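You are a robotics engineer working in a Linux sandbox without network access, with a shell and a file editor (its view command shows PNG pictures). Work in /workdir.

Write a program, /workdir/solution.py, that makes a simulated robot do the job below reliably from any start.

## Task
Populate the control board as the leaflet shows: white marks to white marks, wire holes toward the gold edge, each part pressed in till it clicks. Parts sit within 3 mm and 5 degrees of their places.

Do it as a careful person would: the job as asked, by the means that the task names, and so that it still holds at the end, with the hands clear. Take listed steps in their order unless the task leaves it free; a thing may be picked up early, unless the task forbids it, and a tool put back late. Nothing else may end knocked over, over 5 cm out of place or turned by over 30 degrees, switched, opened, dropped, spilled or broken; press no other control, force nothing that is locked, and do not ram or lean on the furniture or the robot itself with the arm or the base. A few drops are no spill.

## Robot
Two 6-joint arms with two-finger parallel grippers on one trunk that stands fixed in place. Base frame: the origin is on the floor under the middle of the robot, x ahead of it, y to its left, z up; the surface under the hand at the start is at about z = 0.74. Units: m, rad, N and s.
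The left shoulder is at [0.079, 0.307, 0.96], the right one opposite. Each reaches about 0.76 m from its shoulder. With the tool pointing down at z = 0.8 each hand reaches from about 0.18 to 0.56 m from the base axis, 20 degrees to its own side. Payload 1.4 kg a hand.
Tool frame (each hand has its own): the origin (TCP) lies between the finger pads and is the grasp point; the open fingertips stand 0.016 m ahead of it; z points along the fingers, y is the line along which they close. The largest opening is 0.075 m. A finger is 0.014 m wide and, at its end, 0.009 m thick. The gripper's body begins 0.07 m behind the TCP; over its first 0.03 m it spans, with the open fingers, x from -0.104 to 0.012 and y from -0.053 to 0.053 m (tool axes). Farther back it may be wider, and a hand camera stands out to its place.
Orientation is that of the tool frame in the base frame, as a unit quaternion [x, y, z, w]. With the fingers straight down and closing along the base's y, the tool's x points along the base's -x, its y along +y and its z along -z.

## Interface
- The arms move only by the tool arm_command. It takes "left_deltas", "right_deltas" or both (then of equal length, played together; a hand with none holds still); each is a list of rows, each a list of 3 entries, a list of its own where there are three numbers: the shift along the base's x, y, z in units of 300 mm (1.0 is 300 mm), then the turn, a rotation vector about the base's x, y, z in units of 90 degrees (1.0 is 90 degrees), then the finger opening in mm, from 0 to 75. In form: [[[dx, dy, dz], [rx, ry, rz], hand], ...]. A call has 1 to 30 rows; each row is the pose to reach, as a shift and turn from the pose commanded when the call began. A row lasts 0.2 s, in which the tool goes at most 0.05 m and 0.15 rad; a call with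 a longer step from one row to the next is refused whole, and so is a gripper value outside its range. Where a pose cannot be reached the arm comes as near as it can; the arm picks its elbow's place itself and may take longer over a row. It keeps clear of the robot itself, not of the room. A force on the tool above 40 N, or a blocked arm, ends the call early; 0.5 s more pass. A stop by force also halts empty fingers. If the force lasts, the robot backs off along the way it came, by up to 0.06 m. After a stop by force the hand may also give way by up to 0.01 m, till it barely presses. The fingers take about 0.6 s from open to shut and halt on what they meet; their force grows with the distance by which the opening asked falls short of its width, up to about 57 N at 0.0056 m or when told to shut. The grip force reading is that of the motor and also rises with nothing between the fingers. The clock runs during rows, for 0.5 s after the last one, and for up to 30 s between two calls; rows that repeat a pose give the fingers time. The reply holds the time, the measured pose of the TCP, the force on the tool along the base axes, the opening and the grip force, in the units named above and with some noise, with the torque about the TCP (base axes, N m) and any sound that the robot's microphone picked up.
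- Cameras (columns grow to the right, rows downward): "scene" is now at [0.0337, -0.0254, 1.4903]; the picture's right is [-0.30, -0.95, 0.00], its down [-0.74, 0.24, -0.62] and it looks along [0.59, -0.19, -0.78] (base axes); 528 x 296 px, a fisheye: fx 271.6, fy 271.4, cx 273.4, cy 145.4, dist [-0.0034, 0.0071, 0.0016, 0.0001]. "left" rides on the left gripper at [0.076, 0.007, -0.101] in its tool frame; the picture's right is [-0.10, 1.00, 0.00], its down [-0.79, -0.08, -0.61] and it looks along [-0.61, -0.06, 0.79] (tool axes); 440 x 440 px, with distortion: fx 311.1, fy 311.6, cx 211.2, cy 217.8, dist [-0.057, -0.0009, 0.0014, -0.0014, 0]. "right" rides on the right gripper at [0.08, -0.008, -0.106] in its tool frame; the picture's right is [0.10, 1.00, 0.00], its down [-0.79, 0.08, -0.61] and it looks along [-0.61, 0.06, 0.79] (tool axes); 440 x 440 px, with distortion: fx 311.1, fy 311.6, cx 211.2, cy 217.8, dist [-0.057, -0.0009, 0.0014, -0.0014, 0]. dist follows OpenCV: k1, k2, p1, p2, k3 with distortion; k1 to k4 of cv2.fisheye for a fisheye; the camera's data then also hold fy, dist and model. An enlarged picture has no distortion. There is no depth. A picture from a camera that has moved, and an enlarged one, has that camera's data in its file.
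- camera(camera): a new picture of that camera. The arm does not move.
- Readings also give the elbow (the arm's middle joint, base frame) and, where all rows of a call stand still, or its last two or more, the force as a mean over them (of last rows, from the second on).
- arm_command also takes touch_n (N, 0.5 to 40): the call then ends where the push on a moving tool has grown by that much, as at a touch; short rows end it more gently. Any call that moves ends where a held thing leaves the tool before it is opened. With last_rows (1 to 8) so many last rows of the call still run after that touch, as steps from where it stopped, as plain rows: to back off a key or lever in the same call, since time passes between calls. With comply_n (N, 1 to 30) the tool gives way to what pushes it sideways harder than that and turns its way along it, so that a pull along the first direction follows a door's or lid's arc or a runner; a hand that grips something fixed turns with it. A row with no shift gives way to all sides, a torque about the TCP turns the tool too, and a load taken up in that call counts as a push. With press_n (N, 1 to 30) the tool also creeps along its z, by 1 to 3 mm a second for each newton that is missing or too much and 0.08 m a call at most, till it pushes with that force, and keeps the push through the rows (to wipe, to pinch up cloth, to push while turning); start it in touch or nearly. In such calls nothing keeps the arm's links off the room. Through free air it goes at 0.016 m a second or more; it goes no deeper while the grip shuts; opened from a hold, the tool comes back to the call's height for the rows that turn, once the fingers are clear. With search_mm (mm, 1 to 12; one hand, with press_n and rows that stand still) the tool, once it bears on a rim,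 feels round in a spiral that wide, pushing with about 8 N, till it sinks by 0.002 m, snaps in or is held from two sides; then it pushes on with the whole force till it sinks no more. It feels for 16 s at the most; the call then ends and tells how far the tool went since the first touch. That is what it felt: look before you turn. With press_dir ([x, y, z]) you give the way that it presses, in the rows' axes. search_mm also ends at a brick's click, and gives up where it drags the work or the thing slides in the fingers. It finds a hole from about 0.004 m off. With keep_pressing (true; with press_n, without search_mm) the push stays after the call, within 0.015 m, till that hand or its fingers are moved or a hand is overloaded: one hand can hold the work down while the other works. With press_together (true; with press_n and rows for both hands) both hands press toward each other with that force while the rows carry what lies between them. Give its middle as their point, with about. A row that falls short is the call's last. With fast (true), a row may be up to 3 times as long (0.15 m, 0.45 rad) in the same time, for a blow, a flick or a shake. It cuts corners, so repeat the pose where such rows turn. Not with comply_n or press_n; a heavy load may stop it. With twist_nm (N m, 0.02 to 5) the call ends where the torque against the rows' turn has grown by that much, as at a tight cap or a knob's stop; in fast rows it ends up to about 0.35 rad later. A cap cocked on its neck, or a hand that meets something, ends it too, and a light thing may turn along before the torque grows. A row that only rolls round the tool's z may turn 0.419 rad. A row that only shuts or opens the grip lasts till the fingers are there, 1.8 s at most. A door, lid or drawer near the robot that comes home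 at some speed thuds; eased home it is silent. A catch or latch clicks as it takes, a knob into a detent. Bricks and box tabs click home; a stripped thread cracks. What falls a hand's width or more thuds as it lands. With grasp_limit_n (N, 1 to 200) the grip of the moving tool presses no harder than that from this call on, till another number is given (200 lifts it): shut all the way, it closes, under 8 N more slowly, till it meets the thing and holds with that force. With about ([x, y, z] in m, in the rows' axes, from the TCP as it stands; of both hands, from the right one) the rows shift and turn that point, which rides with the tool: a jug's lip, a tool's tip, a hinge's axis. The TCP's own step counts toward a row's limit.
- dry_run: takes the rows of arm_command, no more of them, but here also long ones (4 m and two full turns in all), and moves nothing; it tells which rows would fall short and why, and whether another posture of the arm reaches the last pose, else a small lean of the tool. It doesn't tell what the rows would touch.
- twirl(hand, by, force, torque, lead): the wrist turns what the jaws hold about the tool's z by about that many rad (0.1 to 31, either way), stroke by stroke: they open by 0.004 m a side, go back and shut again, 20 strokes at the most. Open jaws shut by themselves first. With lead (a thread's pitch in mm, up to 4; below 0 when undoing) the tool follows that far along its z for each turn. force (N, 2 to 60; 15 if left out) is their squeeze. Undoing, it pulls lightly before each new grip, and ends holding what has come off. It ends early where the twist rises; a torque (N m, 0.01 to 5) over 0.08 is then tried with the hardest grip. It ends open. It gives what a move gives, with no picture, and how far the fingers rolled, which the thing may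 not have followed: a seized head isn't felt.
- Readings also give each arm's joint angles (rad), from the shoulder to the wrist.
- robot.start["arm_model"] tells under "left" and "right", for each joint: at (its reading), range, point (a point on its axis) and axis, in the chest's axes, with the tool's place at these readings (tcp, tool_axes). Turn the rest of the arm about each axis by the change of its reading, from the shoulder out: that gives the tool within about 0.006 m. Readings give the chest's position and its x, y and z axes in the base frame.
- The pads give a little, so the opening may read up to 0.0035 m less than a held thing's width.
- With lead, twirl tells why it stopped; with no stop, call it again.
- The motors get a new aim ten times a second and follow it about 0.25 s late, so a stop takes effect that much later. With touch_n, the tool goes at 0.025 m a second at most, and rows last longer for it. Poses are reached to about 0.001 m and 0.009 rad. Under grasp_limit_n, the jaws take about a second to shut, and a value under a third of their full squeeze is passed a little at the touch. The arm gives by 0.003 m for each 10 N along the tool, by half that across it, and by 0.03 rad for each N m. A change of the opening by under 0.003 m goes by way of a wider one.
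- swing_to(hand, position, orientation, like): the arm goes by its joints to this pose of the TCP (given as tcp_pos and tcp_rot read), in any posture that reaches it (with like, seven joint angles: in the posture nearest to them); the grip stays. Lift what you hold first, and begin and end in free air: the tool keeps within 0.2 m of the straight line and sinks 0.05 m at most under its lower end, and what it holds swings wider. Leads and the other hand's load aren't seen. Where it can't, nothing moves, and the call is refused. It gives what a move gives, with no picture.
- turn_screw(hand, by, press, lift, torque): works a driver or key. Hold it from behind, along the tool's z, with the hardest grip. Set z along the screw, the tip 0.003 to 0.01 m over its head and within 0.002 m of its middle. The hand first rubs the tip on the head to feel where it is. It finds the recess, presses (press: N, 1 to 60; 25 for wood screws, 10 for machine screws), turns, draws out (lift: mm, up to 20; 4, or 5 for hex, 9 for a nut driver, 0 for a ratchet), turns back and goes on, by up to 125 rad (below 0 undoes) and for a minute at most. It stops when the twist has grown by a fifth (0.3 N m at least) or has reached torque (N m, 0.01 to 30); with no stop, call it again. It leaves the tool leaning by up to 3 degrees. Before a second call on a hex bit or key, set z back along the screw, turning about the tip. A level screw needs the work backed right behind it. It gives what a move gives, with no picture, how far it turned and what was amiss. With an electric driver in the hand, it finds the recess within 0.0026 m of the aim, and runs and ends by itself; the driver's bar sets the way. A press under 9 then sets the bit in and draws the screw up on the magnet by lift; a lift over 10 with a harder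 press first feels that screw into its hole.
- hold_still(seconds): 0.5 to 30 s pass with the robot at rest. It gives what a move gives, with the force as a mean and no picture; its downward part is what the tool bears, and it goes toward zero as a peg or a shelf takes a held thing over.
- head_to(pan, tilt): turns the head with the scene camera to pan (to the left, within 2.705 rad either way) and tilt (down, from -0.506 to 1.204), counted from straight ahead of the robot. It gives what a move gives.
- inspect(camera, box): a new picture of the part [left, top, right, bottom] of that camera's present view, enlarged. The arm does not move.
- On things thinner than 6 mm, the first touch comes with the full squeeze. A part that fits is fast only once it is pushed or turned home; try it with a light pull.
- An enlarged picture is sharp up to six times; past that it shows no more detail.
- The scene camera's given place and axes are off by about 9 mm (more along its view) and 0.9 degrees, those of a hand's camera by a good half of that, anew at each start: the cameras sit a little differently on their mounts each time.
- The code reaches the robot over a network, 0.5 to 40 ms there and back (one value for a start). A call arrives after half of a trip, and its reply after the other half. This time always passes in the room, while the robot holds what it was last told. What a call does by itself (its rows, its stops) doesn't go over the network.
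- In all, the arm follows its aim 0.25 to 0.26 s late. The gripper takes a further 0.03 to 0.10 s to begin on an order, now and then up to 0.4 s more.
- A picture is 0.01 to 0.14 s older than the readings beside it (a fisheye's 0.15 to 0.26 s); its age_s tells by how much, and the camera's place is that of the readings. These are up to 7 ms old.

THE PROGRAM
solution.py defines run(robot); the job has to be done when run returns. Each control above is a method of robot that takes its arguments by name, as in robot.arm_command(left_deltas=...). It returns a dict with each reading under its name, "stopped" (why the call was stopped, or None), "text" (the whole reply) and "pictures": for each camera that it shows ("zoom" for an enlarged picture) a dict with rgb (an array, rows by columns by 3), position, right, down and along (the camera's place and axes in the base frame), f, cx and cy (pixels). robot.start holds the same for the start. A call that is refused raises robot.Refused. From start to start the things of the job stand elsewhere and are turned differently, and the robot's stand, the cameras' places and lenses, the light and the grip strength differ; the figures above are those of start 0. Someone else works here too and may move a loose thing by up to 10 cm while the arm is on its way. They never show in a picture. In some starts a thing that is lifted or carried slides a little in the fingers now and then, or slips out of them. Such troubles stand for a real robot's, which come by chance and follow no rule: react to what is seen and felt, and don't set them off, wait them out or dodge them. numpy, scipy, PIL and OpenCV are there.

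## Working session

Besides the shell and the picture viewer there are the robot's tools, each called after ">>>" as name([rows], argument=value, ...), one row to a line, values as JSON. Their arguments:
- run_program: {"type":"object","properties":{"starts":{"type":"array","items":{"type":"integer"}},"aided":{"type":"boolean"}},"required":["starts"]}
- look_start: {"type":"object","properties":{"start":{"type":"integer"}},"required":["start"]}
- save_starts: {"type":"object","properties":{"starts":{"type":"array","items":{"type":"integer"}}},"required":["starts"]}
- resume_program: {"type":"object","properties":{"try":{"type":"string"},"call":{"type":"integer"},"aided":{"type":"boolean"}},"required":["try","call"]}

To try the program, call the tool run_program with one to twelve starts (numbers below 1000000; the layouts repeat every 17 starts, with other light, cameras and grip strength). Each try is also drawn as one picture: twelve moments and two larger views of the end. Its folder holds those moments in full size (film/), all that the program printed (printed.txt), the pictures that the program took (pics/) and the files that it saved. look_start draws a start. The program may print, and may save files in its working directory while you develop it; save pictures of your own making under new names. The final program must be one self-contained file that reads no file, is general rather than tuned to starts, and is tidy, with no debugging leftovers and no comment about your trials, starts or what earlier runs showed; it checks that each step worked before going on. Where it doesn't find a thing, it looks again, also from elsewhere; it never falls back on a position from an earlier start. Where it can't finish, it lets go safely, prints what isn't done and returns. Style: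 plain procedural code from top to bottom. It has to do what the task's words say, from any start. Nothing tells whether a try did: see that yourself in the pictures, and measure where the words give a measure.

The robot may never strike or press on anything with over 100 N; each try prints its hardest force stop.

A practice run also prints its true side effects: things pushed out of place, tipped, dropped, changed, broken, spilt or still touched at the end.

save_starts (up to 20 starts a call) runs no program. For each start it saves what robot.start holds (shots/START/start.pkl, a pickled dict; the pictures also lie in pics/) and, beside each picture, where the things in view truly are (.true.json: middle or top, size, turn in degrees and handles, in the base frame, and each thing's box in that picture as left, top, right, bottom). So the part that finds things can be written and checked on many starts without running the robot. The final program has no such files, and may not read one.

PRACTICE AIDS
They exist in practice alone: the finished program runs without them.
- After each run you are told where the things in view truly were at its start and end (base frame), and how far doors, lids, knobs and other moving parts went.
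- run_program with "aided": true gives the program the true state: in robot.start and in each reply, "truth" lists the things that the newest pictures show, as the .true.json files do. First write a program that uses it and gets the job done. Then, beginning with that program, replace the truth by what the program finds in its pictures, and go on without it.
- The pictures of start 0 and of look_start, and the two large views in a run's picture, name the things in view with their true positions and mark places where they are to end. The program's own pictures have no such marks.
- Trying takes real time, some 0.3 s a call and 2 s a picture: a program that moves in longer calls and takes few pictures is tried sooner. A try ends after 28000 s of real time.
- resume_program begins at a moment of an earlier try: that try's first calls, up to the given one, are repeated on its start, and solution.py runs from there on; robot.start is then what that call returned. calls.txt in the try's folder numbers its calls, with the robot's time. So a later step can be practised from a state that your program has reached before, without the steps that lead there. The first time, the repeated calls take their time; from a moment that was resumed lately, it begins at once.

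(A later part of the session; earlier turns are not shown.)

```bash
cd /workdir && cat src/22_solids.py src/24_shapes.py src/25_job.py
```

```text
# ---------------------------------------------------------------- shapes made of convex solids (sizes in mm)

def block(x, y, z, paint, soft=0, bevel=(0, 0, 0, 0), depth=0):
    """A box between the limits x, y, z with edges rounded by soft; its top is drawn in by bevel (-x, +x, -y, +y)."""
    x, y, z = (np.add(sorted(limits), [soft, -soft]) for limits in (x, y, z))
    points = [(a, b, c) for a in x for b in y for c in (z[0], z[1] - depth)]
    points += [(a, b, z[1]) for a in x + [bevel[0], -bevel[1]] for b in y + [bevel[2], -bevel[3]]]
    return np.array(points), paint, soft


def drum(x, y, rings, paint, soft=0):
    """An upright solid of revolution from (radius, height) pairs."""
    angles = np.arange(24) * np.pi / 12
    return np.array([(x + r * np.cos(a), y + r * np.sin(a), z) for r, z in rings for a in angles]), paint, soft


def both(half):
    return -half, half


def shape(*solids, grain=1.3):
    """Sample the solids' edges (point, direction, the two faces' normals) and faces (point, normal)."""
    planes, edges, softs, faces, paints = [], [], [], [], []
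    chance = np.random.default_rng(0)
    for points, paint, soft in solids:
        hull = ConvexHull(points)
        sides, side = np.unique(np.round(hull.equations, 5) + 0.0, axis=0, return_inverse=True)
        planes.append((sides - [0, 0, 0, 0.7 * soft]) * [1, 1, 1, 0.001])
        for i, corners in enumerate(points[hull.simplices]):
            for k, j in enumerate(hull.neighbors[i]):
                a, b = np.delete(corners, k, 0)
                count = round(norm(b - a) / grain + 0.3 * (len(sides) > 20)) if side[i] < side[j] else 0
                edges += [(a + (b - a) * (n + 0.5) / count, (b - a) / norm(b - a), *sides[side[[i, j]], :3])
                          for n in range(count)]
                softs += [soft] * count
            area = norm(np.cross(corners[1] - corners[0], corners[2] - corners[0])) / 2
            normal = sides[side[i], :3]
            for weights in chance.dirichlet([1, 1, 1], int(area / (1.5 * grain) ** 2 + chance.random())):
                faces.append((weights @ corners + soft * normal, normal))
                paints.append(paint)
    faces = np.reshape(faces, (-1, 2, 3)) * [[0.001], [1]]
    bare = np.all([((faces[:, 0] + 5e-5 * faces[:, 1]) @ p[:, :3].T + p[:, 3]).max(1) > 0 for p in planes], 0)
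    hulls = [(points + soft * np.sign(points - points.mean(0))) / 1000 for points, _, soft in solids]
    corners = np.vstack(hulls)
    return {"planes": [p for p, hull in zip(planes, hulls) if np.ptp(hull, axis=0).min() > 0.0009], "hulls": hulls,
            "edges": np.reshape(edges, (-1, 4, 3)) * [[0.001], [1], [1], [1]], "soft": np.array(softs) / 1000,
            "faces": faces[bare], "paints": np.array(paints)[bare], "corners": corners,
            "middle": (corners.min(0) + corners.max(0)) / 2, "radius": norm(np.ptp(corners, axis=0)) / 2}


def hides(body, T, eye, points, margin):
    """Which points the body at T, swollen by margin, hides from the eye."""
    eye, points, hidden = apply(inv(T), eye), apply(inv(T), points), np.zeros(len(points), bool)
    for planes in body["planes"]:
        near = planes[:, :3] @ eye + planes[:, 3] - margin
        far = planes[:, :3] @ points.T + planes[:, 3:] - margin
        front = near > 0
        if front.any() and (far[front].max(0) < 0).any():
            t = near[:, None] / (near[:, None] - far + 1e-12)
            enter = np.where(far[front] < 0, t[front], 2).max(0)
            hidden |= enter < np.where(far[~front] > 0, t[~front], 1).min(0, initial=1)
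    return hidden


def in_sight(view, body, T, points):
    eye, pixels = view["T"][:3, 3], project(view, points)
    clear = ((pixels > 4) & (pixels < np.array(view["rgb"].shape[1::-1]) - 5)).all(1) & ((points - eye) @ view["T"][:3, 2] > 0)
    for other, place, margin in [(body, T, -0.00015)] + view.get("screens", []):
        if clear.any():
            clear[clear] = ~hides(other, place, eye, points[clear], margin)
    return clear


def outline(view, body, T, most=400):
    """The visible points on the creases and the silhouette of the body at T, with the edges' normals in the picture."""
    point, along, a, b = body["edges"].transpose(1, 0, 2)
    ray = apply(inv(T), view["T"][:3, 3]) - point
    lean_a, lean_b = (a * ray).sum(1, keepdims=True), (b * ray).sum(1, keepdims=True)
    rim = lean_a * lean_b < 0
    crease = (np.minimum(lean_a, lean_b) > 0.1 * norm(ray)[:, None]) & ((a * b).sum(1, keepdims=True) < 0.92)
    keep = np.flatnonzero(rim | crease)
    keep = keep[::1 + len(keep) // most]
    bulge = np.where(rim, a * abs(lean_b) + b * abs(lean_a), a + b)[keep]
    points = apply(T, point[keep] + bulge / norm(bulge)[:, None] * body["soft"][keep, None])
    clear = in_sight(view, body, T, points)
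    points = points[clear]
    way = project(view, points + 1e-4 * along[keep][clear] @ T[:3, :3].T) - project(view, points)
    return points, way[:, ::-1] * [1, -1] / (norm(way)[:, None] + 1e-12), keep[clear]


# ---------------------------------------------------------------- fitting shapes to pictures

def softened(view, step):
    """The picture's tones, blurred for samples that lie step pixels apart."""
    tones = view.setdefault("tones", {})
    if step not in tones:
        tones[step] = cv2.GaussianBlur(16 * np.sqrt(np.float32(view["rgb"]) + 6), (0, 0), 0.7 * step)
    return tones[step]


def edges_near(view, pixels, normals, step):
    """The offsets (pixels) and the strengths (0 to 1) of the edges that cross each normal."""
    offsets = np.arange(-9, 10) * step
    places = (pixels[:, None, None] + offsets[:, None, None] * normals[:, None, None]
              + step * np.array([-3, -1.5, 0, 1.5, 3])[:, None] * (normals[:, ::-1] * [1, -1])[:, None, None])
    places = np.float32(places).reshape(len(pixels), -1, 2)
    profile = cv2.remap(softened(view, step), places, None, cv2.INTER_LINEAR, borderMode=cv2.BORDER_REPLICATE)
    profile = profile.reshape(len(pixels), len(offsets), -1, 3).mean(2)
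    slope = norm(profile[:, 2:] - profile[:, :-2])
    before, here, after = slope[:, :-2], slope[:, 1:-1], slope[:, 2:]
    peak = (here > before) & (here >= after)
    fine = np.where(peak, (before - after) / (2 * (before + after - 2 * here) - 1e-9), 0)
    return offsets[2:-2] + step * fine, peak * here ** 2 / (here ** 2 + 5.0 ** 2)


def fit_shape(view, body, T, doubt, steps=(4, 2, 1, 1), prior=None):
    """Move the body from T till its edges lie on those of the picture; doubt is the covariance about the prior.

    Gives its pose, the covariance, and the share of its visible edges that the picture bears out.
    """
    prior, weight = T if prior is None else prior, np.linalg.inv(doubt)
    for step in steps:
        points, normals, _ = outline(view, body, T)
        if len(points) < 12:
            return T, doubt, 0
        offsets, strengths = edges_near(view, project(view, points), normals, step)
        J = (normals[:, :, None] * pixel_slopes(view, points, T[:3, 3])).sum(1)
        d, start, share = np.zeros(6), gap(prior, T), min(1, 40 / len(points))
        for width in step * np.array([3, 2.5, 2, 1.5, 1.2, 1, 0.8, 0.8]):
            miss = offsets - (J @ d)[:, None]
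            like = strengths * np.exp(-0.5 * (miss / width) ** 2)
            trust = share * like * like.max(1, keepdims=True) / (like.sum(1, keepdims=True) + 0.05) / (0.8 * step) ** 2
            H = J.T @ (J * trust.sum(1, keepdims=True)) + weight
            d = d + np.linalg.solve(H, J.T @ (trust * miss).sum(1) - weight @ (start + d))
        T = nudge(T, d)
    return T, np.linalg.inv(H), (strengths * np.exp(-0.5 * (miss / (1.5 * step)) ** 2)).max(1).mean()


# ---------------------------------------------------------------- the parts, the board and the fingers (mm)
# A part's origin is the middle of its underside as it sits on the board, with its length along y.

def chip(half, legs):
    return shape(block(both(7.06), both(half), (5.3, 10), "black", 0.4),
                 drum(0, half - 5.5, [(3.2, 10), (3.2, 10.1)], "white"),
                 *(block((7.45 * s, 8.05 * s), both(legs), (0, 8.3), "any") for s in (1, -1)))


def relay(paint):
    return shape(block(both(10.5), both(14), (5.5, 29.5), paint, 1),
                 *(block((5.6 * s, 6.4 * s), (y - 1.4, y + 1.4), (0, 5.5), "any") for s in (1, -1) for y in (-9, -3, 3, 9)))


def plug(paint, poles):
    half, rows = 2.54 * poles, 5.08 * (np.arange(poles) - (poles - 1) / 2)
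    return shape(block(both(7.5), both(half + 1), (7, 22), paint, 1), block(both(5), both(half), (0, 8), paint, 0.6),
                 *(drum(2, y, [(1.8, 22), (1.8, 22.15)], "metal") for y in rows),
                 *(block((-7.65, -7.5), (y - 1.8, y + 1.8), (11, 17), "black") for y in rows))


def fuse(paint):
    return shape(block(both(2.75), both(9.5), (6.5, 20), paint, 1),
                 *(block(both(0.5), (2.35 * s, 7.45 * s), (0, 6.5), "metal") for s in (1, -1)))


def socket(paint, width, length, slot, reach, height):
    """Two end walls and bars between them, with bevelled slots that span slot in x and twice reach in y."""
    bars = [((slot[1], width), (1.2, 0)), ((-width, -slot[1]), (0, 1.2))] + [(both(slot[0]), (1.2, 1.2))] * (slot[0] > 0)
    return shape(block(both(width), (reach, length), (0, height), paint, 0, (0, 0, 1.2, 0), 1.6),
                 block(both(width), (-length, -reach), (0, height), paint, 0, (0, 0, 0, 1.2), 1.6),
                 *(block(x, both(reach), (0, height), paint, 0, bevel + (0, 0), 1.6) for x, bevel in bars))


def finger(s):
    """The finger on the side s of the tool's y, as it looks when the gripper is shut."""
    tip = [(x, y * s, z) for z, thick, back in ((15.5, 2.4, -6), (-10, 6.5, -30)) for x in (5.7, back) for y in (0, thick)]
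    root = [(x, y * s, z) for z, inner, thick, back in ((-10, 0, 6.5, -30), (-52, 2.5, 22, -70), (-62, 3, 23, -95))
            for x in (5.7, back) for y in (inner, thick)]
    return shape((np.array(tip), "black", 0), (np.array(root), "black", 0))


def bolted(x, y):
    return block((x - 11.5, x + 11.5), (y - 11.5, y + 11.5), (-16, -13), "any"), drum(x, y, [(5, -13), (5, -9)], "any")


SHAPES = {
    "long chip": chip(26, 25), "short chip": chip(18.4, 17.25),
    "capacitor": shape(drum(0, 0, [(7.5, 0), (9, 1.5), (9, 34.4)], "blue"),
                       drum(0, 0, [(9.1, 34.4), (9.1, 43), (8.3, 45), (6.3, 46)], "white"),
                       drum(0, 0, [(6, 46), (6, 46.1)], "blue"), drum(0, 0, [(4.5, 46.1), (4.5, 46.2)], "metal")),
    "black relay": relay("black"), "orange relay": relay("orange"),
    "red fuse": fuse("red"), "yellow fuse": fuse("yellow"), "purple fuse": fuse("purple"),
    "grey plug": plug("grey", 4), "green plug": plug("green", 6),
    "spacer": shape(drum(0, 0, [(6, 0), (6, 8.7)], "white"), drum(0, 0, [(6, 8.7), (6, 21.8)], "white"),
                    drum(0, 0, [(2.5, 21.8), (2.5, 26.8), (1.4, 28.7)], "white")),
    "display": shape(block(both(16), both(50), (0, 1.4), "blue"), block(both(14), both(31), (1.4, 10.6), "black", 0.5),
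                     block(both(9), both(27), (10.6, 10.7), "lime"),
                     *(drum(0, y, [(3, 1.4), (3, 1.5)], "any") for y in both(42))),
    "U1": socket("grey", 11.5, 28.4, (6.67, 8.57), 25.3, 6), "U2": socket("grey", 11.5, 20.8, (6.67, 8.57), 17.7, 6),
    "K": socket("white", 11.1, 14.6, (5.05, 7), 11, 7), "F": socket("black", 5, 11.5, (0, 1), 7.95, 8),
    "J4": socket("grey", 7.95, 13.1, (0, 5.4), 10.57, 8), "J6": socket("green", 7.95, 18.2, (0, 5.4), 15.65, 8),
    "C": shape(block(both(4), both(23.5), (0, 2), "black"),
               block(both(7), (23.5, 27), (0, 16), "black", 0, (0, 0, 1.7, 0), 2.7),
               block(both(7), (-27, -23.5), (0, 16), "white", 0, (0, 0, 0, 1.7), 2.7),
               *(block((9.4 * s, 12 * s), y, (0, 15), "any", 0, (1.7 * (s > 0), 1.7 * (s < 0), 0, 0), 2.3)
                 for s in (1, -1) for y in ((12, 19), (-19, -12)))),
    "pin": shape(drum(0, 0, [(2.5, 0), (2.5, 5.8), (1.4, 7.9)], "any")),
    "finger +": finger(1), "finger -": finger(-1),
    "frame": shape(block(both(86), both(126), (-16, 0), "any"), *bolted(0, 145), *bolted(0, -145),
                   *(block((85.5 * s, 93.5 * s), both(133.5), (-16, 3), "any") for s in (1, -1)),
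                   *(block(both(93.5), (125.5 * s, 133.5 * s), (-16, 3), "any") for s in (1, -1)), grain=5),
    "capacitor rack": shape(block(both(16), both(70), (-16, 0), "black"), *bolted(27, 0), *bolted(-27, 0), grain=3),
    "fuse rack": shape(block(both(13), both(70), (-16, -12), "black"), *bolted(24, 0), *bolted(-24, 0),
                       *(block(both(5), (y - 11.5, y + 11.5), (-12, -4), "black") for y in (-50, 0, 50)), grain=3),
    "leaflet": shape(*(block((x - 3, 160), both(213), (-16, 1.75 * x + 8), "any") for x in range(0, 150, 10)), grain=99),
    "trunk": shape(block((-200, 164), both(428), (500, 858), "any"), grain=999),
}


def at(x, y, z):
    return pose(np.array([x, y, z]) / 1000)


SOCKETS = {"U1": ("U1", at(0, 68, 0)), "U2": ("U2", at(0, -22, 0)),
           "C1": ("C", at(-52, 88, 0)), "C2": ("C", at(-52, 24, 0)), "C3": ("C", at(-52, -40, 0)),
           "K1": ("K", at(58, 100, 0)), "K2": ("K", at(58, 54, 0)), "K3": ("K", at(58, 8, 0)), "K4": ("K", at(58, -38, 0)),
           "10 A": ("F", at(-12, -99, 0)), "20 A": ("F", at(-39, -99, 0)), "3 A": ("F", at(-66, -99, 0)),
           "J4": ("J4", at(26, -96, 0)), "J6": ("J6", at(66, -96, 0)),
           "left pin": ("pin", at(0, 110, 0)), "right pin": ("pin", at(0, 26, 0))}

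# The leaflet's steps: the part, its socket, and its pose in that socket.
LYING = at(0, 23, 11) @ turn(X, 90)
JOB = [("long chip", "U1", at(0, 0, 0.5)), ("short chip", "U2", at(0, 0, 0.5)),
       ("capacitor", "C1", LYING), ("capacitor", "C2", LYING), ("capacitor", "C3", LYING),
       ("black relay", "K1", at(0, 0, 1.5)), ("orange relay", "K2", at(0, 0, 1.5)),
       ("orange relay", "K3", at(0, 0, 1.5)), ("black relay", "K4", at(0, 0, 1.5)),
       ("red fuse", "10 A", at(0, 0, 1)), ("yellow fuse", "20 A", at(0, 0, 1)), ("purple fuse", "3 A", at(0, 0, 1)),
       ("grey plug", "J4", at(0, 0, 0.5)), ("green plug", "J6", at(0, 0, 0.5)),
       ("spacer", "left pin", at(0, 0, 0)), ("spacer", "right pin", at(0, 0, 0)),
       ("display", "right pin", at(0, 42, 21.8))]

# The faces that each kind of part can rest on (see resting), the usual one first.
RESTS = {"chip": (0, 5, 1, 2), "capacitor": (0, 3, 5), "relay": (0, 1, 3, 5), "fuse": (1, 3, 5),
         "plug": (0, 1, 2, 3, 4, 5), "spacer": (0, 3), "display": (0, 5)}
# The least turn about its z (degrees) after which a part looks the same.
SYMMETRY = {"relay": 180, "fuse": 180, "display": 180, "capacitor": 1, "spacer": 1}
ROUND = ("capacitor", "spacer")


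def kind(name):
    return name.split()[-1]
```

```bash
cd /workdir && cat src/26_find.py src/28_survey.py src/30_cal.py
```

```text
# ---------------------------------------------------------------- finding a part in a picture

# Each paint's limits of lightness, of red against green and of blue against both: logarithms, with the table at 0.
PAINTS = {"black": ((-3, -0.62), (-0.5, 0.1), (-0.2, 0.15)), "white": ((-0.45, 1), (0.02, 0.09), (-0.02, 0.14)),
          "grey": ((-0.8, 0.3), (0, 0.05), (0.02, 0.09)), "metal": ((-0.6, 1), (-0.08, 0.1), (-0.1, 0.15)),
          "orange": ((-1.3, 0.3), (0.38, 0.72), (-1.4, -0.45)), "red": ((-1.4, 0.2), (0.55, 1.4), (-0.7, -0.15)),
          "yellow": ((-1.1, 0.4), (0.05, 0.28), (-1.6, -0.55)), "purple": ((-1.3, 0.3), (0.2, 0.65), (0.25, 0.7)),
          "green": ((-1.3, 0.3), (-0.8, -0.3), (-0.2, 0.05)), "blue": ((-1.7, 0), (-0.5, -0.1), (0.4, 1.3)),
          "lime": ((-0.6, 0.3), (-0.12, 0), (-0.6, -0.3))}
GRAIN = 0.0006


def tones_of(rgb):
    """Lightness and two hues of each pixel."""
    return np.log(cv2.GaussianBlur(np.float32(rgb), (0, 0), 0.7) + 12) @ np.float32([[1, 3, -1.5], [1, -3, -1.5], [1, 0, 3]]) / 3


def table_tones(rgb):
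    """The table's tones, in a picture that shows much of it."""
    plain = tones_of(rgb)[::3, ::3].reshape(-1, 3)
    middle, width = np.array([5, -0.04, -0.16]), np.array([1, 0.12, 0.2])
    for shrink in (1, 0.6, 0.3):
        near = (abs(plain - middle) < shrink * width).all(1)
        middle = np.median(plain[near], 0) if near.sum() > 30 else middle
    return np.float32(middle)


def painted(tones, paint):
    """How well (0 to 1) each pixel agrees with the paint."""
    low, high = np.float32(PAINTS[paint]).T
    beyond = tones - np.minimum(np.maximum(tones, low), high)
    return np.exp(beyond * beyond @ np.float32(-0.5 / np.array([0.12, 0.03, 0.04]) ** 2))


def cut_out(view, point, radius):
    """The view round a point at a fixed scale, with a stack of maps: edges in eight directions, then the paints."""
    depth = apply(inv(view["T"]), point)[2]
    k, size = depth / view["f"] / GRAIN, 2 * int(radius / GRAIN)
    shift = size / 2 - k * project(view, point)
    sharp = cv2.GaussianBlur(view["rgb"], (0, 0), max(0.1, 0.4 / k - 0.3))
    rgb = cv2.warpAffine(sharp, np.c_[k * np.eye(2), shift], (size, size), borderMode=cv2.BORDER_REPLICATE)
    patch = {"rgb": rgb, "f": k * view["f"], "c": k * view["c"] + shift, "T": view["T"]}
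    dx, dy = (cv2.Sobel(softened(patch, 1), -1, *order, scale=0.25) for order in ((1, 0), (0, 1)))
    power = [(dx * np.cos(a) + dy * np.sin(a)) ** 2 @ np.ones(3, np.float32) for a in np.float32(np.arange(8) * np.pi / 8)]
    maps = [cv2.dilate(np.maximum(power[i] - power[i - 4], 0) / (power[i] + 30), np.ones((3, 3))) for i in range(8)]
    tones = tones_of(rgb) - (view["table"] if "table" in view else table_tones(rgb))
    patch["maps"] = np.array([cv2.GaussianBlur(edge, (0, 0), 0.8) for edge in maps] + [painted(tones, paint) for paint in PAINTS])
    return patch


def main_paint(body):
    if "main" not in body:
        paints, counts = np.unique(body["paints"][body["paints"] != "any"], return_counts=True)
        body["main"] = paints[counts.argmax()]
    return body["main"]


def likeness(patch, body, T, shifts):
    """How well (up to 1) the patch shows the body at T, for each of some shifts in pixels."""
    points, normals, _ = outline(patch, body, T, 160)
    ray = apply(inv(T), patch["T"][:3, 3]) - body["middle"]
    seen = np.flatnonzero((body["faces"][:, 1] @ ray > 0.2 * norm(ray)) & (body["paints"] != "any"))
    seen = seen[::1 + len(seen) // 200]
    seen = seen[in_sight(patch, body, T, apply(T, body["faces"][seen, 0]))]
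    if len(points) < 12 or len(seen) < 6:
        return np.zeros(len(shifts))
    layers = np.round(np.arctan2(normals[:, 1], normals[:, 0]) * 8 / np.pi) % 8
    terms = [(project(patch, points), layers, np.full(len(points), 0.5 / len(points)))]
    paints, which, counts = np.unique(body["paints"][seen], return_inverse=True, return_counts=True)
    layers = np.array([8 + list(PAINTS).index(paint) for paint in paints])
    weights = 0.5 * counts ** 0.4 / (counts ** 0.4).sum() / counts
    terms.append((project(patch, apply(T, body["faces"][seen, 0])), layers[which], weights[which]))
    if main_paint(body) not in ("white", "grey"):
        rim = cv2.convexHull(np.float32(project(patch, apply(T, body["corners"]))))[:, 0]
        turns = np.linspace(0, 1, 32, endpoint=False)
        lengths = np.cumsum(norm(rim - np.roll(rim, 1, 0)))
        rim = np.stack([np.interp(turns, lengths / lengths[-1], column, period=1) for column in rim.T], 1)
        outward = (np.roll(rim, -1, 0) - np.roll(rim, 1, 0))[:, ::-1] * [1, -1]
        terms.append((rim + 5 * outward / norm(outward)[:, None], np.full(32, 8 + list(PAINTS).index(main_paint(body))),
                      np.full(32, -0.3 / 32)))
    (pixels, layers, weights), size = map(np.concatenate, zip(*terms)), len(patch["rgb"])
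    index = np.int32(np.round(pixels) @ [1, size] + layers * size * size)
    return np.float32(weights) @ patch["maps"].take(index[:, None] + np.int32(shifts @ [1, size]), mode="clip")


def resting(name, face):
    """The pose of a part that rests with one of six faces on z = 0, its middle over the origin."""
    R = turn(*[(X, 0), (Y, 90), (Y, -90), (X, 90), (X, -90), (X, 180)][face])
    corners = apply(R, SHAPES[name]["corners"])
    return pose(-np.r_[apply(R, SHAPES[name]["middle"])[:2], corners[:, 2].min()]) @ R


def locate(view, name, point, reach, poses, doubt):
    """Look for a part within reach of the line of sight to a point; poses gives its ways to lie, the height included.

    Gives the likeness (up to 1) and the pose of the best fit.
    """
    body = SHAPES[name]
    patch = cut_out(view, point, reach + body["radius"] + 0.008)
    steps = np.arange(-int(reach / GRAIN / 2), int(reach / GRAIN / 2) + 1) * 2
    shifts, middle, guesses = np.stack(np.meshgrid(steps, steps), -1).reshape(-1, 2), project(patch, point), []
    for T in poses:
        own = apply(T, body["middle"])
        scores = likeness(patch, body, pose(on_plane(patch, middle[None], own[2])[0] - own) @ T, shifts)
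        guesses.append((scores.max(), pose(on_plane(patch, middle + shifts[[scores.argmax()]], own[2])[0] - own) @ T))
    guesses.sort(key=lambda guess: -guess[0])
    if guesses[0][0] < 0.5:
        return guesses[0]
    tried, fits, patch["screens"] = [], [], view.get("screens", [])
    for score, T in guesses:
        if len(tried) < 3 and score > guesses[0][0] - 0.08 and all(norm(gap(T, other)[:3]) > 0.3 for other in tried):
            tried.append(T)
            T = fit_shape(patch, body, T, doubt, (2, 1))[0]
            T, _, edges = fit_shape(view, body, T, doubt, (2, 1) if view["f"] > 1.5 * patch["f"] else (1,))
            fits.append((0.7 * likeness(patch, body, T, np.zeros((1, 2), int))[0] + 0.3 * edges, T))
    return max(fits, key=lambda fit: fit[0])


# ---------------------------------------------------------------- surveying the bench

FLAT = np.diag([0.002, 0.002, 0.1, 0.003, 0.003, 0.0003]) ** 2


def ways_to_lie(name, faces, floor):
    return [raised(turn(Z, yaw) @ resting(name, face), floor) for face in faces
            for yaw in np.arange(0, SYMMETRY.get(kind(name), 360) if face in (0, 5) else 360, 7.5)]


def screens(things):
    return [(SHAPES[thing["name"]], thing["T"], 0) for thing in things]


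def find_leaflet(view):
    """The pose of the leaflet's stand, from the long edge at its foot where the picture turns brighter."""
    corner, step = np.array([0.42, 0.44]), 0.002
    top = np.log(top_view(view, corner, (0.28, 0.88), step, TABLE).mean(2, dtype=np.float32) + 12)
    lit = cv2.blur(top, (1, 3))
    rise = np.clip(np.roll(lit, 3, 0) - np.roll(lit, -5, 0), 0, 0.2) * (np.roll(top, -8, 0) > 3)
    best = []
    for degrees in range(-24, 25):
        slant = cv2.getRotationMatrix2D((220, 70), degrees, 1)
        line = cv2.blur(cv2.warpAffine(rise, slant, rise.shape[::-1]), (210, 3))[10:-10]
        _, strength, _, (u, v) = cv2.minMaxLoc(line)
        best.append((strength, -degrees, corner - step * (cv2.invertAffineTransform(slant) @ [u, v + 10, 1])[::-1]))
    strength, degrees, middle = max(best, key=lambda line: line[0])
    return pose(np.r_[middle, 0]) @ turn(Z, degrees) if strength > 0.08 else None


def stitched(views):
    """One wide view from enlarged pictures that a camera took without moving."""
    f = max(view["f"] for view in views)
    corners = np.array([(np.array([[0, 0], view["rgb"].shape[1::-1]]) - view["c"]) * f / view["f"] for view in views])
    centre, size = -corners.min((0, 1)), np.ptp(corners, axis=(0, 1)).astype(int).tolist()
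    total = 0
    for view in views:
        ramp = np.minimum(np.minimum(*np.ogrid[1:len(view["rgb"]) + 1, 1:len(view["rgb"]) + 1]), 40)
        weight = np.float32(np.minimum(ramp, ramp[::-1, ::-1]) ** 2)[..., None]
        k = f / view["f"]
        total = total + cv2.warpAffine(np.dstack([view["rgb"] * weight, weight]), np.c_[k * np.eye(2), centre - k * view["c"]], size)
    rgb = cv2.convertScaleAbs(total[..., :3] / (total[..., 3:] + 1e-6))
    return {"rgb": rgb, "f": f, "c": centre, "T": views[0]["T"], "shown": total[..., 3] > 20}


def spots_like(view, name, known):
    """The points of the table where something of this thing's colours lies, apart from the known things."""
    body, step = SHAPES[name], 2
    if "colours" not in view:
        small = cv2.blur(view["rgb"], (step, step))[::step, ::step]
        view["colours"] = tones_of(small) - table_tones(small)
        rows, columns = np.indices(view["colours"].shape[:2]).reshape(2, -1)
        view["places"] = on_plane(view, step * np.c_[columns, rows], TABLE + 0.008).reshape(view["colours"].shape)
    tones, places = view["colours"], view["places"]
    scale = np.median(norm(np.diff(places[len(places) // 2], axis=0)))
    free = (places[..., 0] > -0.145) & (places[..., 0] < 0.36) & (abs(places[..., 1] - 0.01) < 0.6)
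    free = np.uint8(free & view["shown"][::step, ::step])
    for thing in known:
        for hull in SHAPES[thing["name"]]["hulls"] * (thing["name"] != name + " rack"):
            hull = apply(thing["T"], hull)
            if apply(inv(view["T"]), hull)[:, 2].min() > 0.02:
                cv2.fillConvexPoly(free, cv2.convexHull(np.int32(project(view, hull) / step + 0.5)), 0)
    free = cv2.erode(free, np.ones((5, 5)))
    if main_paint(body) in ("white", "grey"):
        edgy = cv2.morphologyEx(tones[..., 0], cv2.MORPH_GRADIENT, np.ones((3, 3))) > 0.1
        free = cv2.morphologyEx(np.uint8(edgy) * free, cv2.MORPH_CLOSE, np.ones((2 * int(0.007 / scale) + 1,) * 2))
    paints = ("blue", "lime", "black") if name == "display" else (main_paint(body),)
    widths = np.array([0.008, 0.04] if kind(name) == "rack" else [0.35 * body["radius"]] * 2) / scale
    mass = cv2.GaussianBlur(np.max([painted(tones, paint) for paint in paints], 0) * free, (0, 0), widths[1], sigmaY=widths[0])
    peaks = (mass == cv2.dilate(mass, np.ones((15, 15)))) & (mass > 0.18)
    return places[peaks][np.argsort(-mass[peaks])][:14]


def middle_of(thing):
    return apply(thing["T"], SHAPES[thing["name"]]["middle"])


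def floor_under(point):
    """The height at which a part stands at this point: in the capacitors' rack it is a little over the table."""
    for thing in S["fixed"]:
        if thing["name"] == "capacitor rack" and (abs(apply(inv(thing["T"]), point)[:2]) < [0.025, 0.075]).all():
            return TABLE + 0.004
    return TABLE


def survey(view, names):
    """Find things of these names on the table, as many of each as are listed, and as far as the view shows them."""
    found, names, view["screens"] = [], list(names), screens(S["fixed"])
    for usual, enough in ((True, 0.8), (False, 0.6)):
        fits = []
        for name in set(names):
            for point in spots_like(view, name, S["fixed"] + S["loose"] + found):
                if kind(name) == "rack":
                    fits.append((*locate(view, name, point, 0.03, [np.eye(4)], FLAT), name))
                    continue
                floor, faces = floor_under(point) if name == "capacitor" else TABLE, RESTS[kind(name)]
                for tried, handicap in ((faces[:1], 0), (faces[1:], 0.12))[:2 - usual]:
                    score, T = locate(view, name, point, 0.018, ways_to_lie(name, tried, floor), FLAT)
                    fits.append((score - handicap, T, name))
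        for score, T, name in sorted(fits, key=lambda fit: -fit[0]):
            thing = {"name": name, "T": T, "score": score}
            if score > enough and name in names and all(norm(middle_of(thing) - middle_of(other)) > 0.014 for other in found):
                found.append(thing)
                names.remove(name)
    return found

# ---------------------------------------------------------------- cameras and calibration

def call(name, **arguments):
    reply = getattr(S["robot"], name)(**arguments)
    if "left_tcp_pos" in reply:
        S["now"] = reply
    heard = str(reply.get("heard"))
    S["clicks"] += ("snap" in heard or "click" in heard) - ("pop" in heard)
    return reply


def enlarge(camera, middle, half):
    """An enlarged picture round a pixel of the camera's plain view, with the camera's pose as best known."""
    height, width = S["lens"][camera]["rgb"].shape[:2]
    u, v = np.clip(middle, half, [width - half, height - half]).astype(int).tolist()
    picture = call("inspect", camera=camera, box=[u - half, v - half, u + half, v + half])["pictures"]["zoom"]
    T = S["scene"] if camera == "scene" else tool(camera) @ S[camera]["mount"]
    return {"rgb": picture["rgb"], "f": picture["f"], "c": np.array([picture["cx"], picture["cy"]]), "T": T,
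            "given": given_pose(picture)}


def zoom(camera, point, radius):
    """An enlarged picture that shows a ball of this radius round the point."""
    lens = S["lens"][camera]
    d = apply(inv(S["scene"] if camera == "scene" else tool(camera) @ S[camera]["mount"]), point)
    slope = norm(d[:2]) / d[2] + 1e-9
    bent = np.arctan(slope) if camera == "scene" else slope * (1 + lens["dist"][0] * slope ** 2)
    middle = [lens["cx"], lens["cy"]] + lens["f"] * d[:2] / d[2] * bent / slope
    height, width = lens["rgb"].shape[:2]
    return enlarge(camera, middle, int(np.clip(lens["f"] * radius / norm(d), width / 12, height / 2)))


def find_board():
    """Aim the head at the bench and fix the scene camera's pose, and roughly the robot's, from the board."""
    for pan, tilt in ((0, 1.0), (0.15, 1.1), (-0.15, 0.9)):
        call("head_to", pan=pan, tilt=tilt)
        red, green, blue = cv2.split(np.float32(call("camera", camera="scene")["pictures"]["scene"]["rgb"]))
        mask = np.uint8((green > 1.3 * red) & (green > 1.15 * blue))
        count, _, stats, middles = cv2.connectedComponentsWithStats(cv2.morphologyEx(mask, cv2.MORPH_CLOSE, np.ones((7, 7))))
        if count < 2:
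            continue
        view = enlarge("scene", middles[1 + stats[1:, cv2.CC_STAT_AREA].argmax()], 52)
        view["T"] = view["given"]
        middle = on_plane(view, np.array([view["rgb"].shape[1::-1]]) / 2, 0.74 - TABLE)[0]
        view["T"] = pose(-middle) @ view["given"]
        found = register(view, spread(0.03, 0.03), 0.04)
        if found:
            S["scene"] = found[0]["T"]
            eye = S["scene"][:3, 3] - view["given"][:3, 3]
            return pose([eye[0], eye[1], TABLE - 0.74])
    return None


def calibrate(hand):
    """Fit the joints' offsets, the camera's mount and the arm's base to all of this hand's views of the board."""
    arm = S[hand]
    weight = np.diag(1 / np.repeat([0.012, 0.05, 0.012, 0.009, 0.012, 0.015], 3) ** 2)
    for rest in (3, 2, 1, 0):
        arm["offsets"] = arm["fit"][:6]
        arm["mount"] = nudge(arm["given mount"], arm["fit"][6:12])
        arm["base"] = nudge(S["base"] @ pose(CHEST), arm["fit"][12:]) @ pose(-CHEST)
        H, slope = weight.copy(), -weight @ arm["fit"]
        for q, seen, cover in arm["views"] if rest else []:
            T, axes, points = forward(hand, q + arm["offsets"] + sag(q))
            eye = T @ arm["mount"]
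            J = np.zeros((6, 18))
            J[:, :6] = np.c_[axes, np.cross(axes, eye[:3, 3] - points)].T
            J[:3, 6:9] = J[3:, 9:12] = T[:3, :3]
            J[:, 12:] = np.eye(6)
            J[3:, 12:15] = np.cross(np.eye(3), eye[:3, 3] - CHEST).T
            trust = np.linalg.inv(cover + 0.0012 ** 2 * J[:, :6] @ J[:, :6].T + spread(0.001, 0.0003))
            miss = gap(arm["base"] @ eye, seen)
            trust /= 1 + miss @ trust @ miss / 30
            H, slope = H + J.T @ trust @ J, slope + J.T @ trust @ miss
        arm["fit"] = arm["fit"] + bool(rest) * np.linalg.solve(H, slope)


def sight_board(hand, point, radius):
    """Measure the hand camera's pose from the vias round a point of the board, and make the arm's model agree."""
    arm = S[hand]
    view = zoom(hand, point, radius)
    view["screens"] = finger_screens(hand)
    known = len(arm["views"]) > 7
    found = register(view, spread(0.01, 0.003) if known else spread(0.06, 0.02), 0.009 if known else 0.04)
    if found:
        arm["views"].append((joints(hand), found[0]["T"], found[1]))
        calibrate(hand)
        model, doubt = tool(hand) @ arm["mount"], spread(0.002, 0.001)
        best = nudge(model, doubt @ np.linalg.solve(doubt + found[1], gap(model, found[0]["T"])))
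        arm["base"] = best @ inv(model) @ arm["base"]
    return bool(found)


def sight_near(hand, point):
    """Sight the board close to a point, or farther inward if too few vias show there."""
    return any(sight_board(hand, point * [share, share, 0], radius) for share, radius in ((0.8, 0.06), (0.6, 0.11), (0.3, 0.08)))


def finger_screens(hand):
    half = S["now"][hand + "_finger_gap"] / 2
    return [(SHAPES[name], tool(hand) @ pose(s * half * Y), 0.0012) for name, s in (("finger +", 1), ("finger -", -1))]


def looking_at(hand, point, distance, R):
    """The tool's pose, turned by R, from which the camera sees the point ahead of the fingers."""
    return pose(point) @ R @ pose(-S[hand]["mount"][:3, 3] - distance * np.array([-0.4, 0, 0.92]))


def learn_arm(hand):
    """Look at the board in postures that differ as much as they can; tells whether enough of these views served."""
    chance, point = np.random.default_rng(1), 0.02 * SIDE[hand] * Y
    poses = np.array([looking_at(hand, point, chance.uniform(0.2, 0.33), pose(R=rot(np.r_[chance.normal(0, 0.35, 2), 0]))
                                 @ turn(Z, chance.uniform(-180, 180)) @ DOWN) for _ in range(600)])
    rays = (poses @ S[hand]["mount"])[:, :3, 3] - point
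    poses = poses[(room(hand, poses) > 0.2) & (clearance(poses, 0.075, 2) > 0.06) & (rays[:, 2] > 0.7 * norm(rays))]
    angles, done = joints_for(hand, poses) * [2, 2, 2, 1.5, 1.5, 0.6], []
    for count in (10, 4, 4):
        chosen = [] if done else [norm(angles - angles.mean(0)).argmin()]
        while len(chosen) < count:
            chosen.append(norm(angles[:, None] - angles[done + chosen]).min(1).argmax())
        while chosen:
            done.append(min(chosen, key=lambda i: norm(joints_for(hand, poses[i]) - joints(hand))))
            chosen.remove(done[-1])
            if travel(hand, poses[done[-1]], 0.04):
                sight_board(hand, point, 0.085)
        if len(S[hand]["views"]) > 7:
            return True
    return False


def set_up(robot):
    start = robot.start
    S.update(robot=robot, now=start, lens=start["pictures"], scene=np.eye(4), clicks=0, loose=[],
             fixed=[{"name": "frame", "T": np.eye(4)}])
    for hand in SIDE:
        mount = inv(read_pose(hand)) @ given_pose(start["pictures"][hand])
        S[hand] = {"base": np.eye(4), "offsets": np.zeros(6), "fit": np.zeros(18), "views": [], "mount": mount,
                   "given mount": mount, "opening": 75, "held": None, "aim": joints(hand)}
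```

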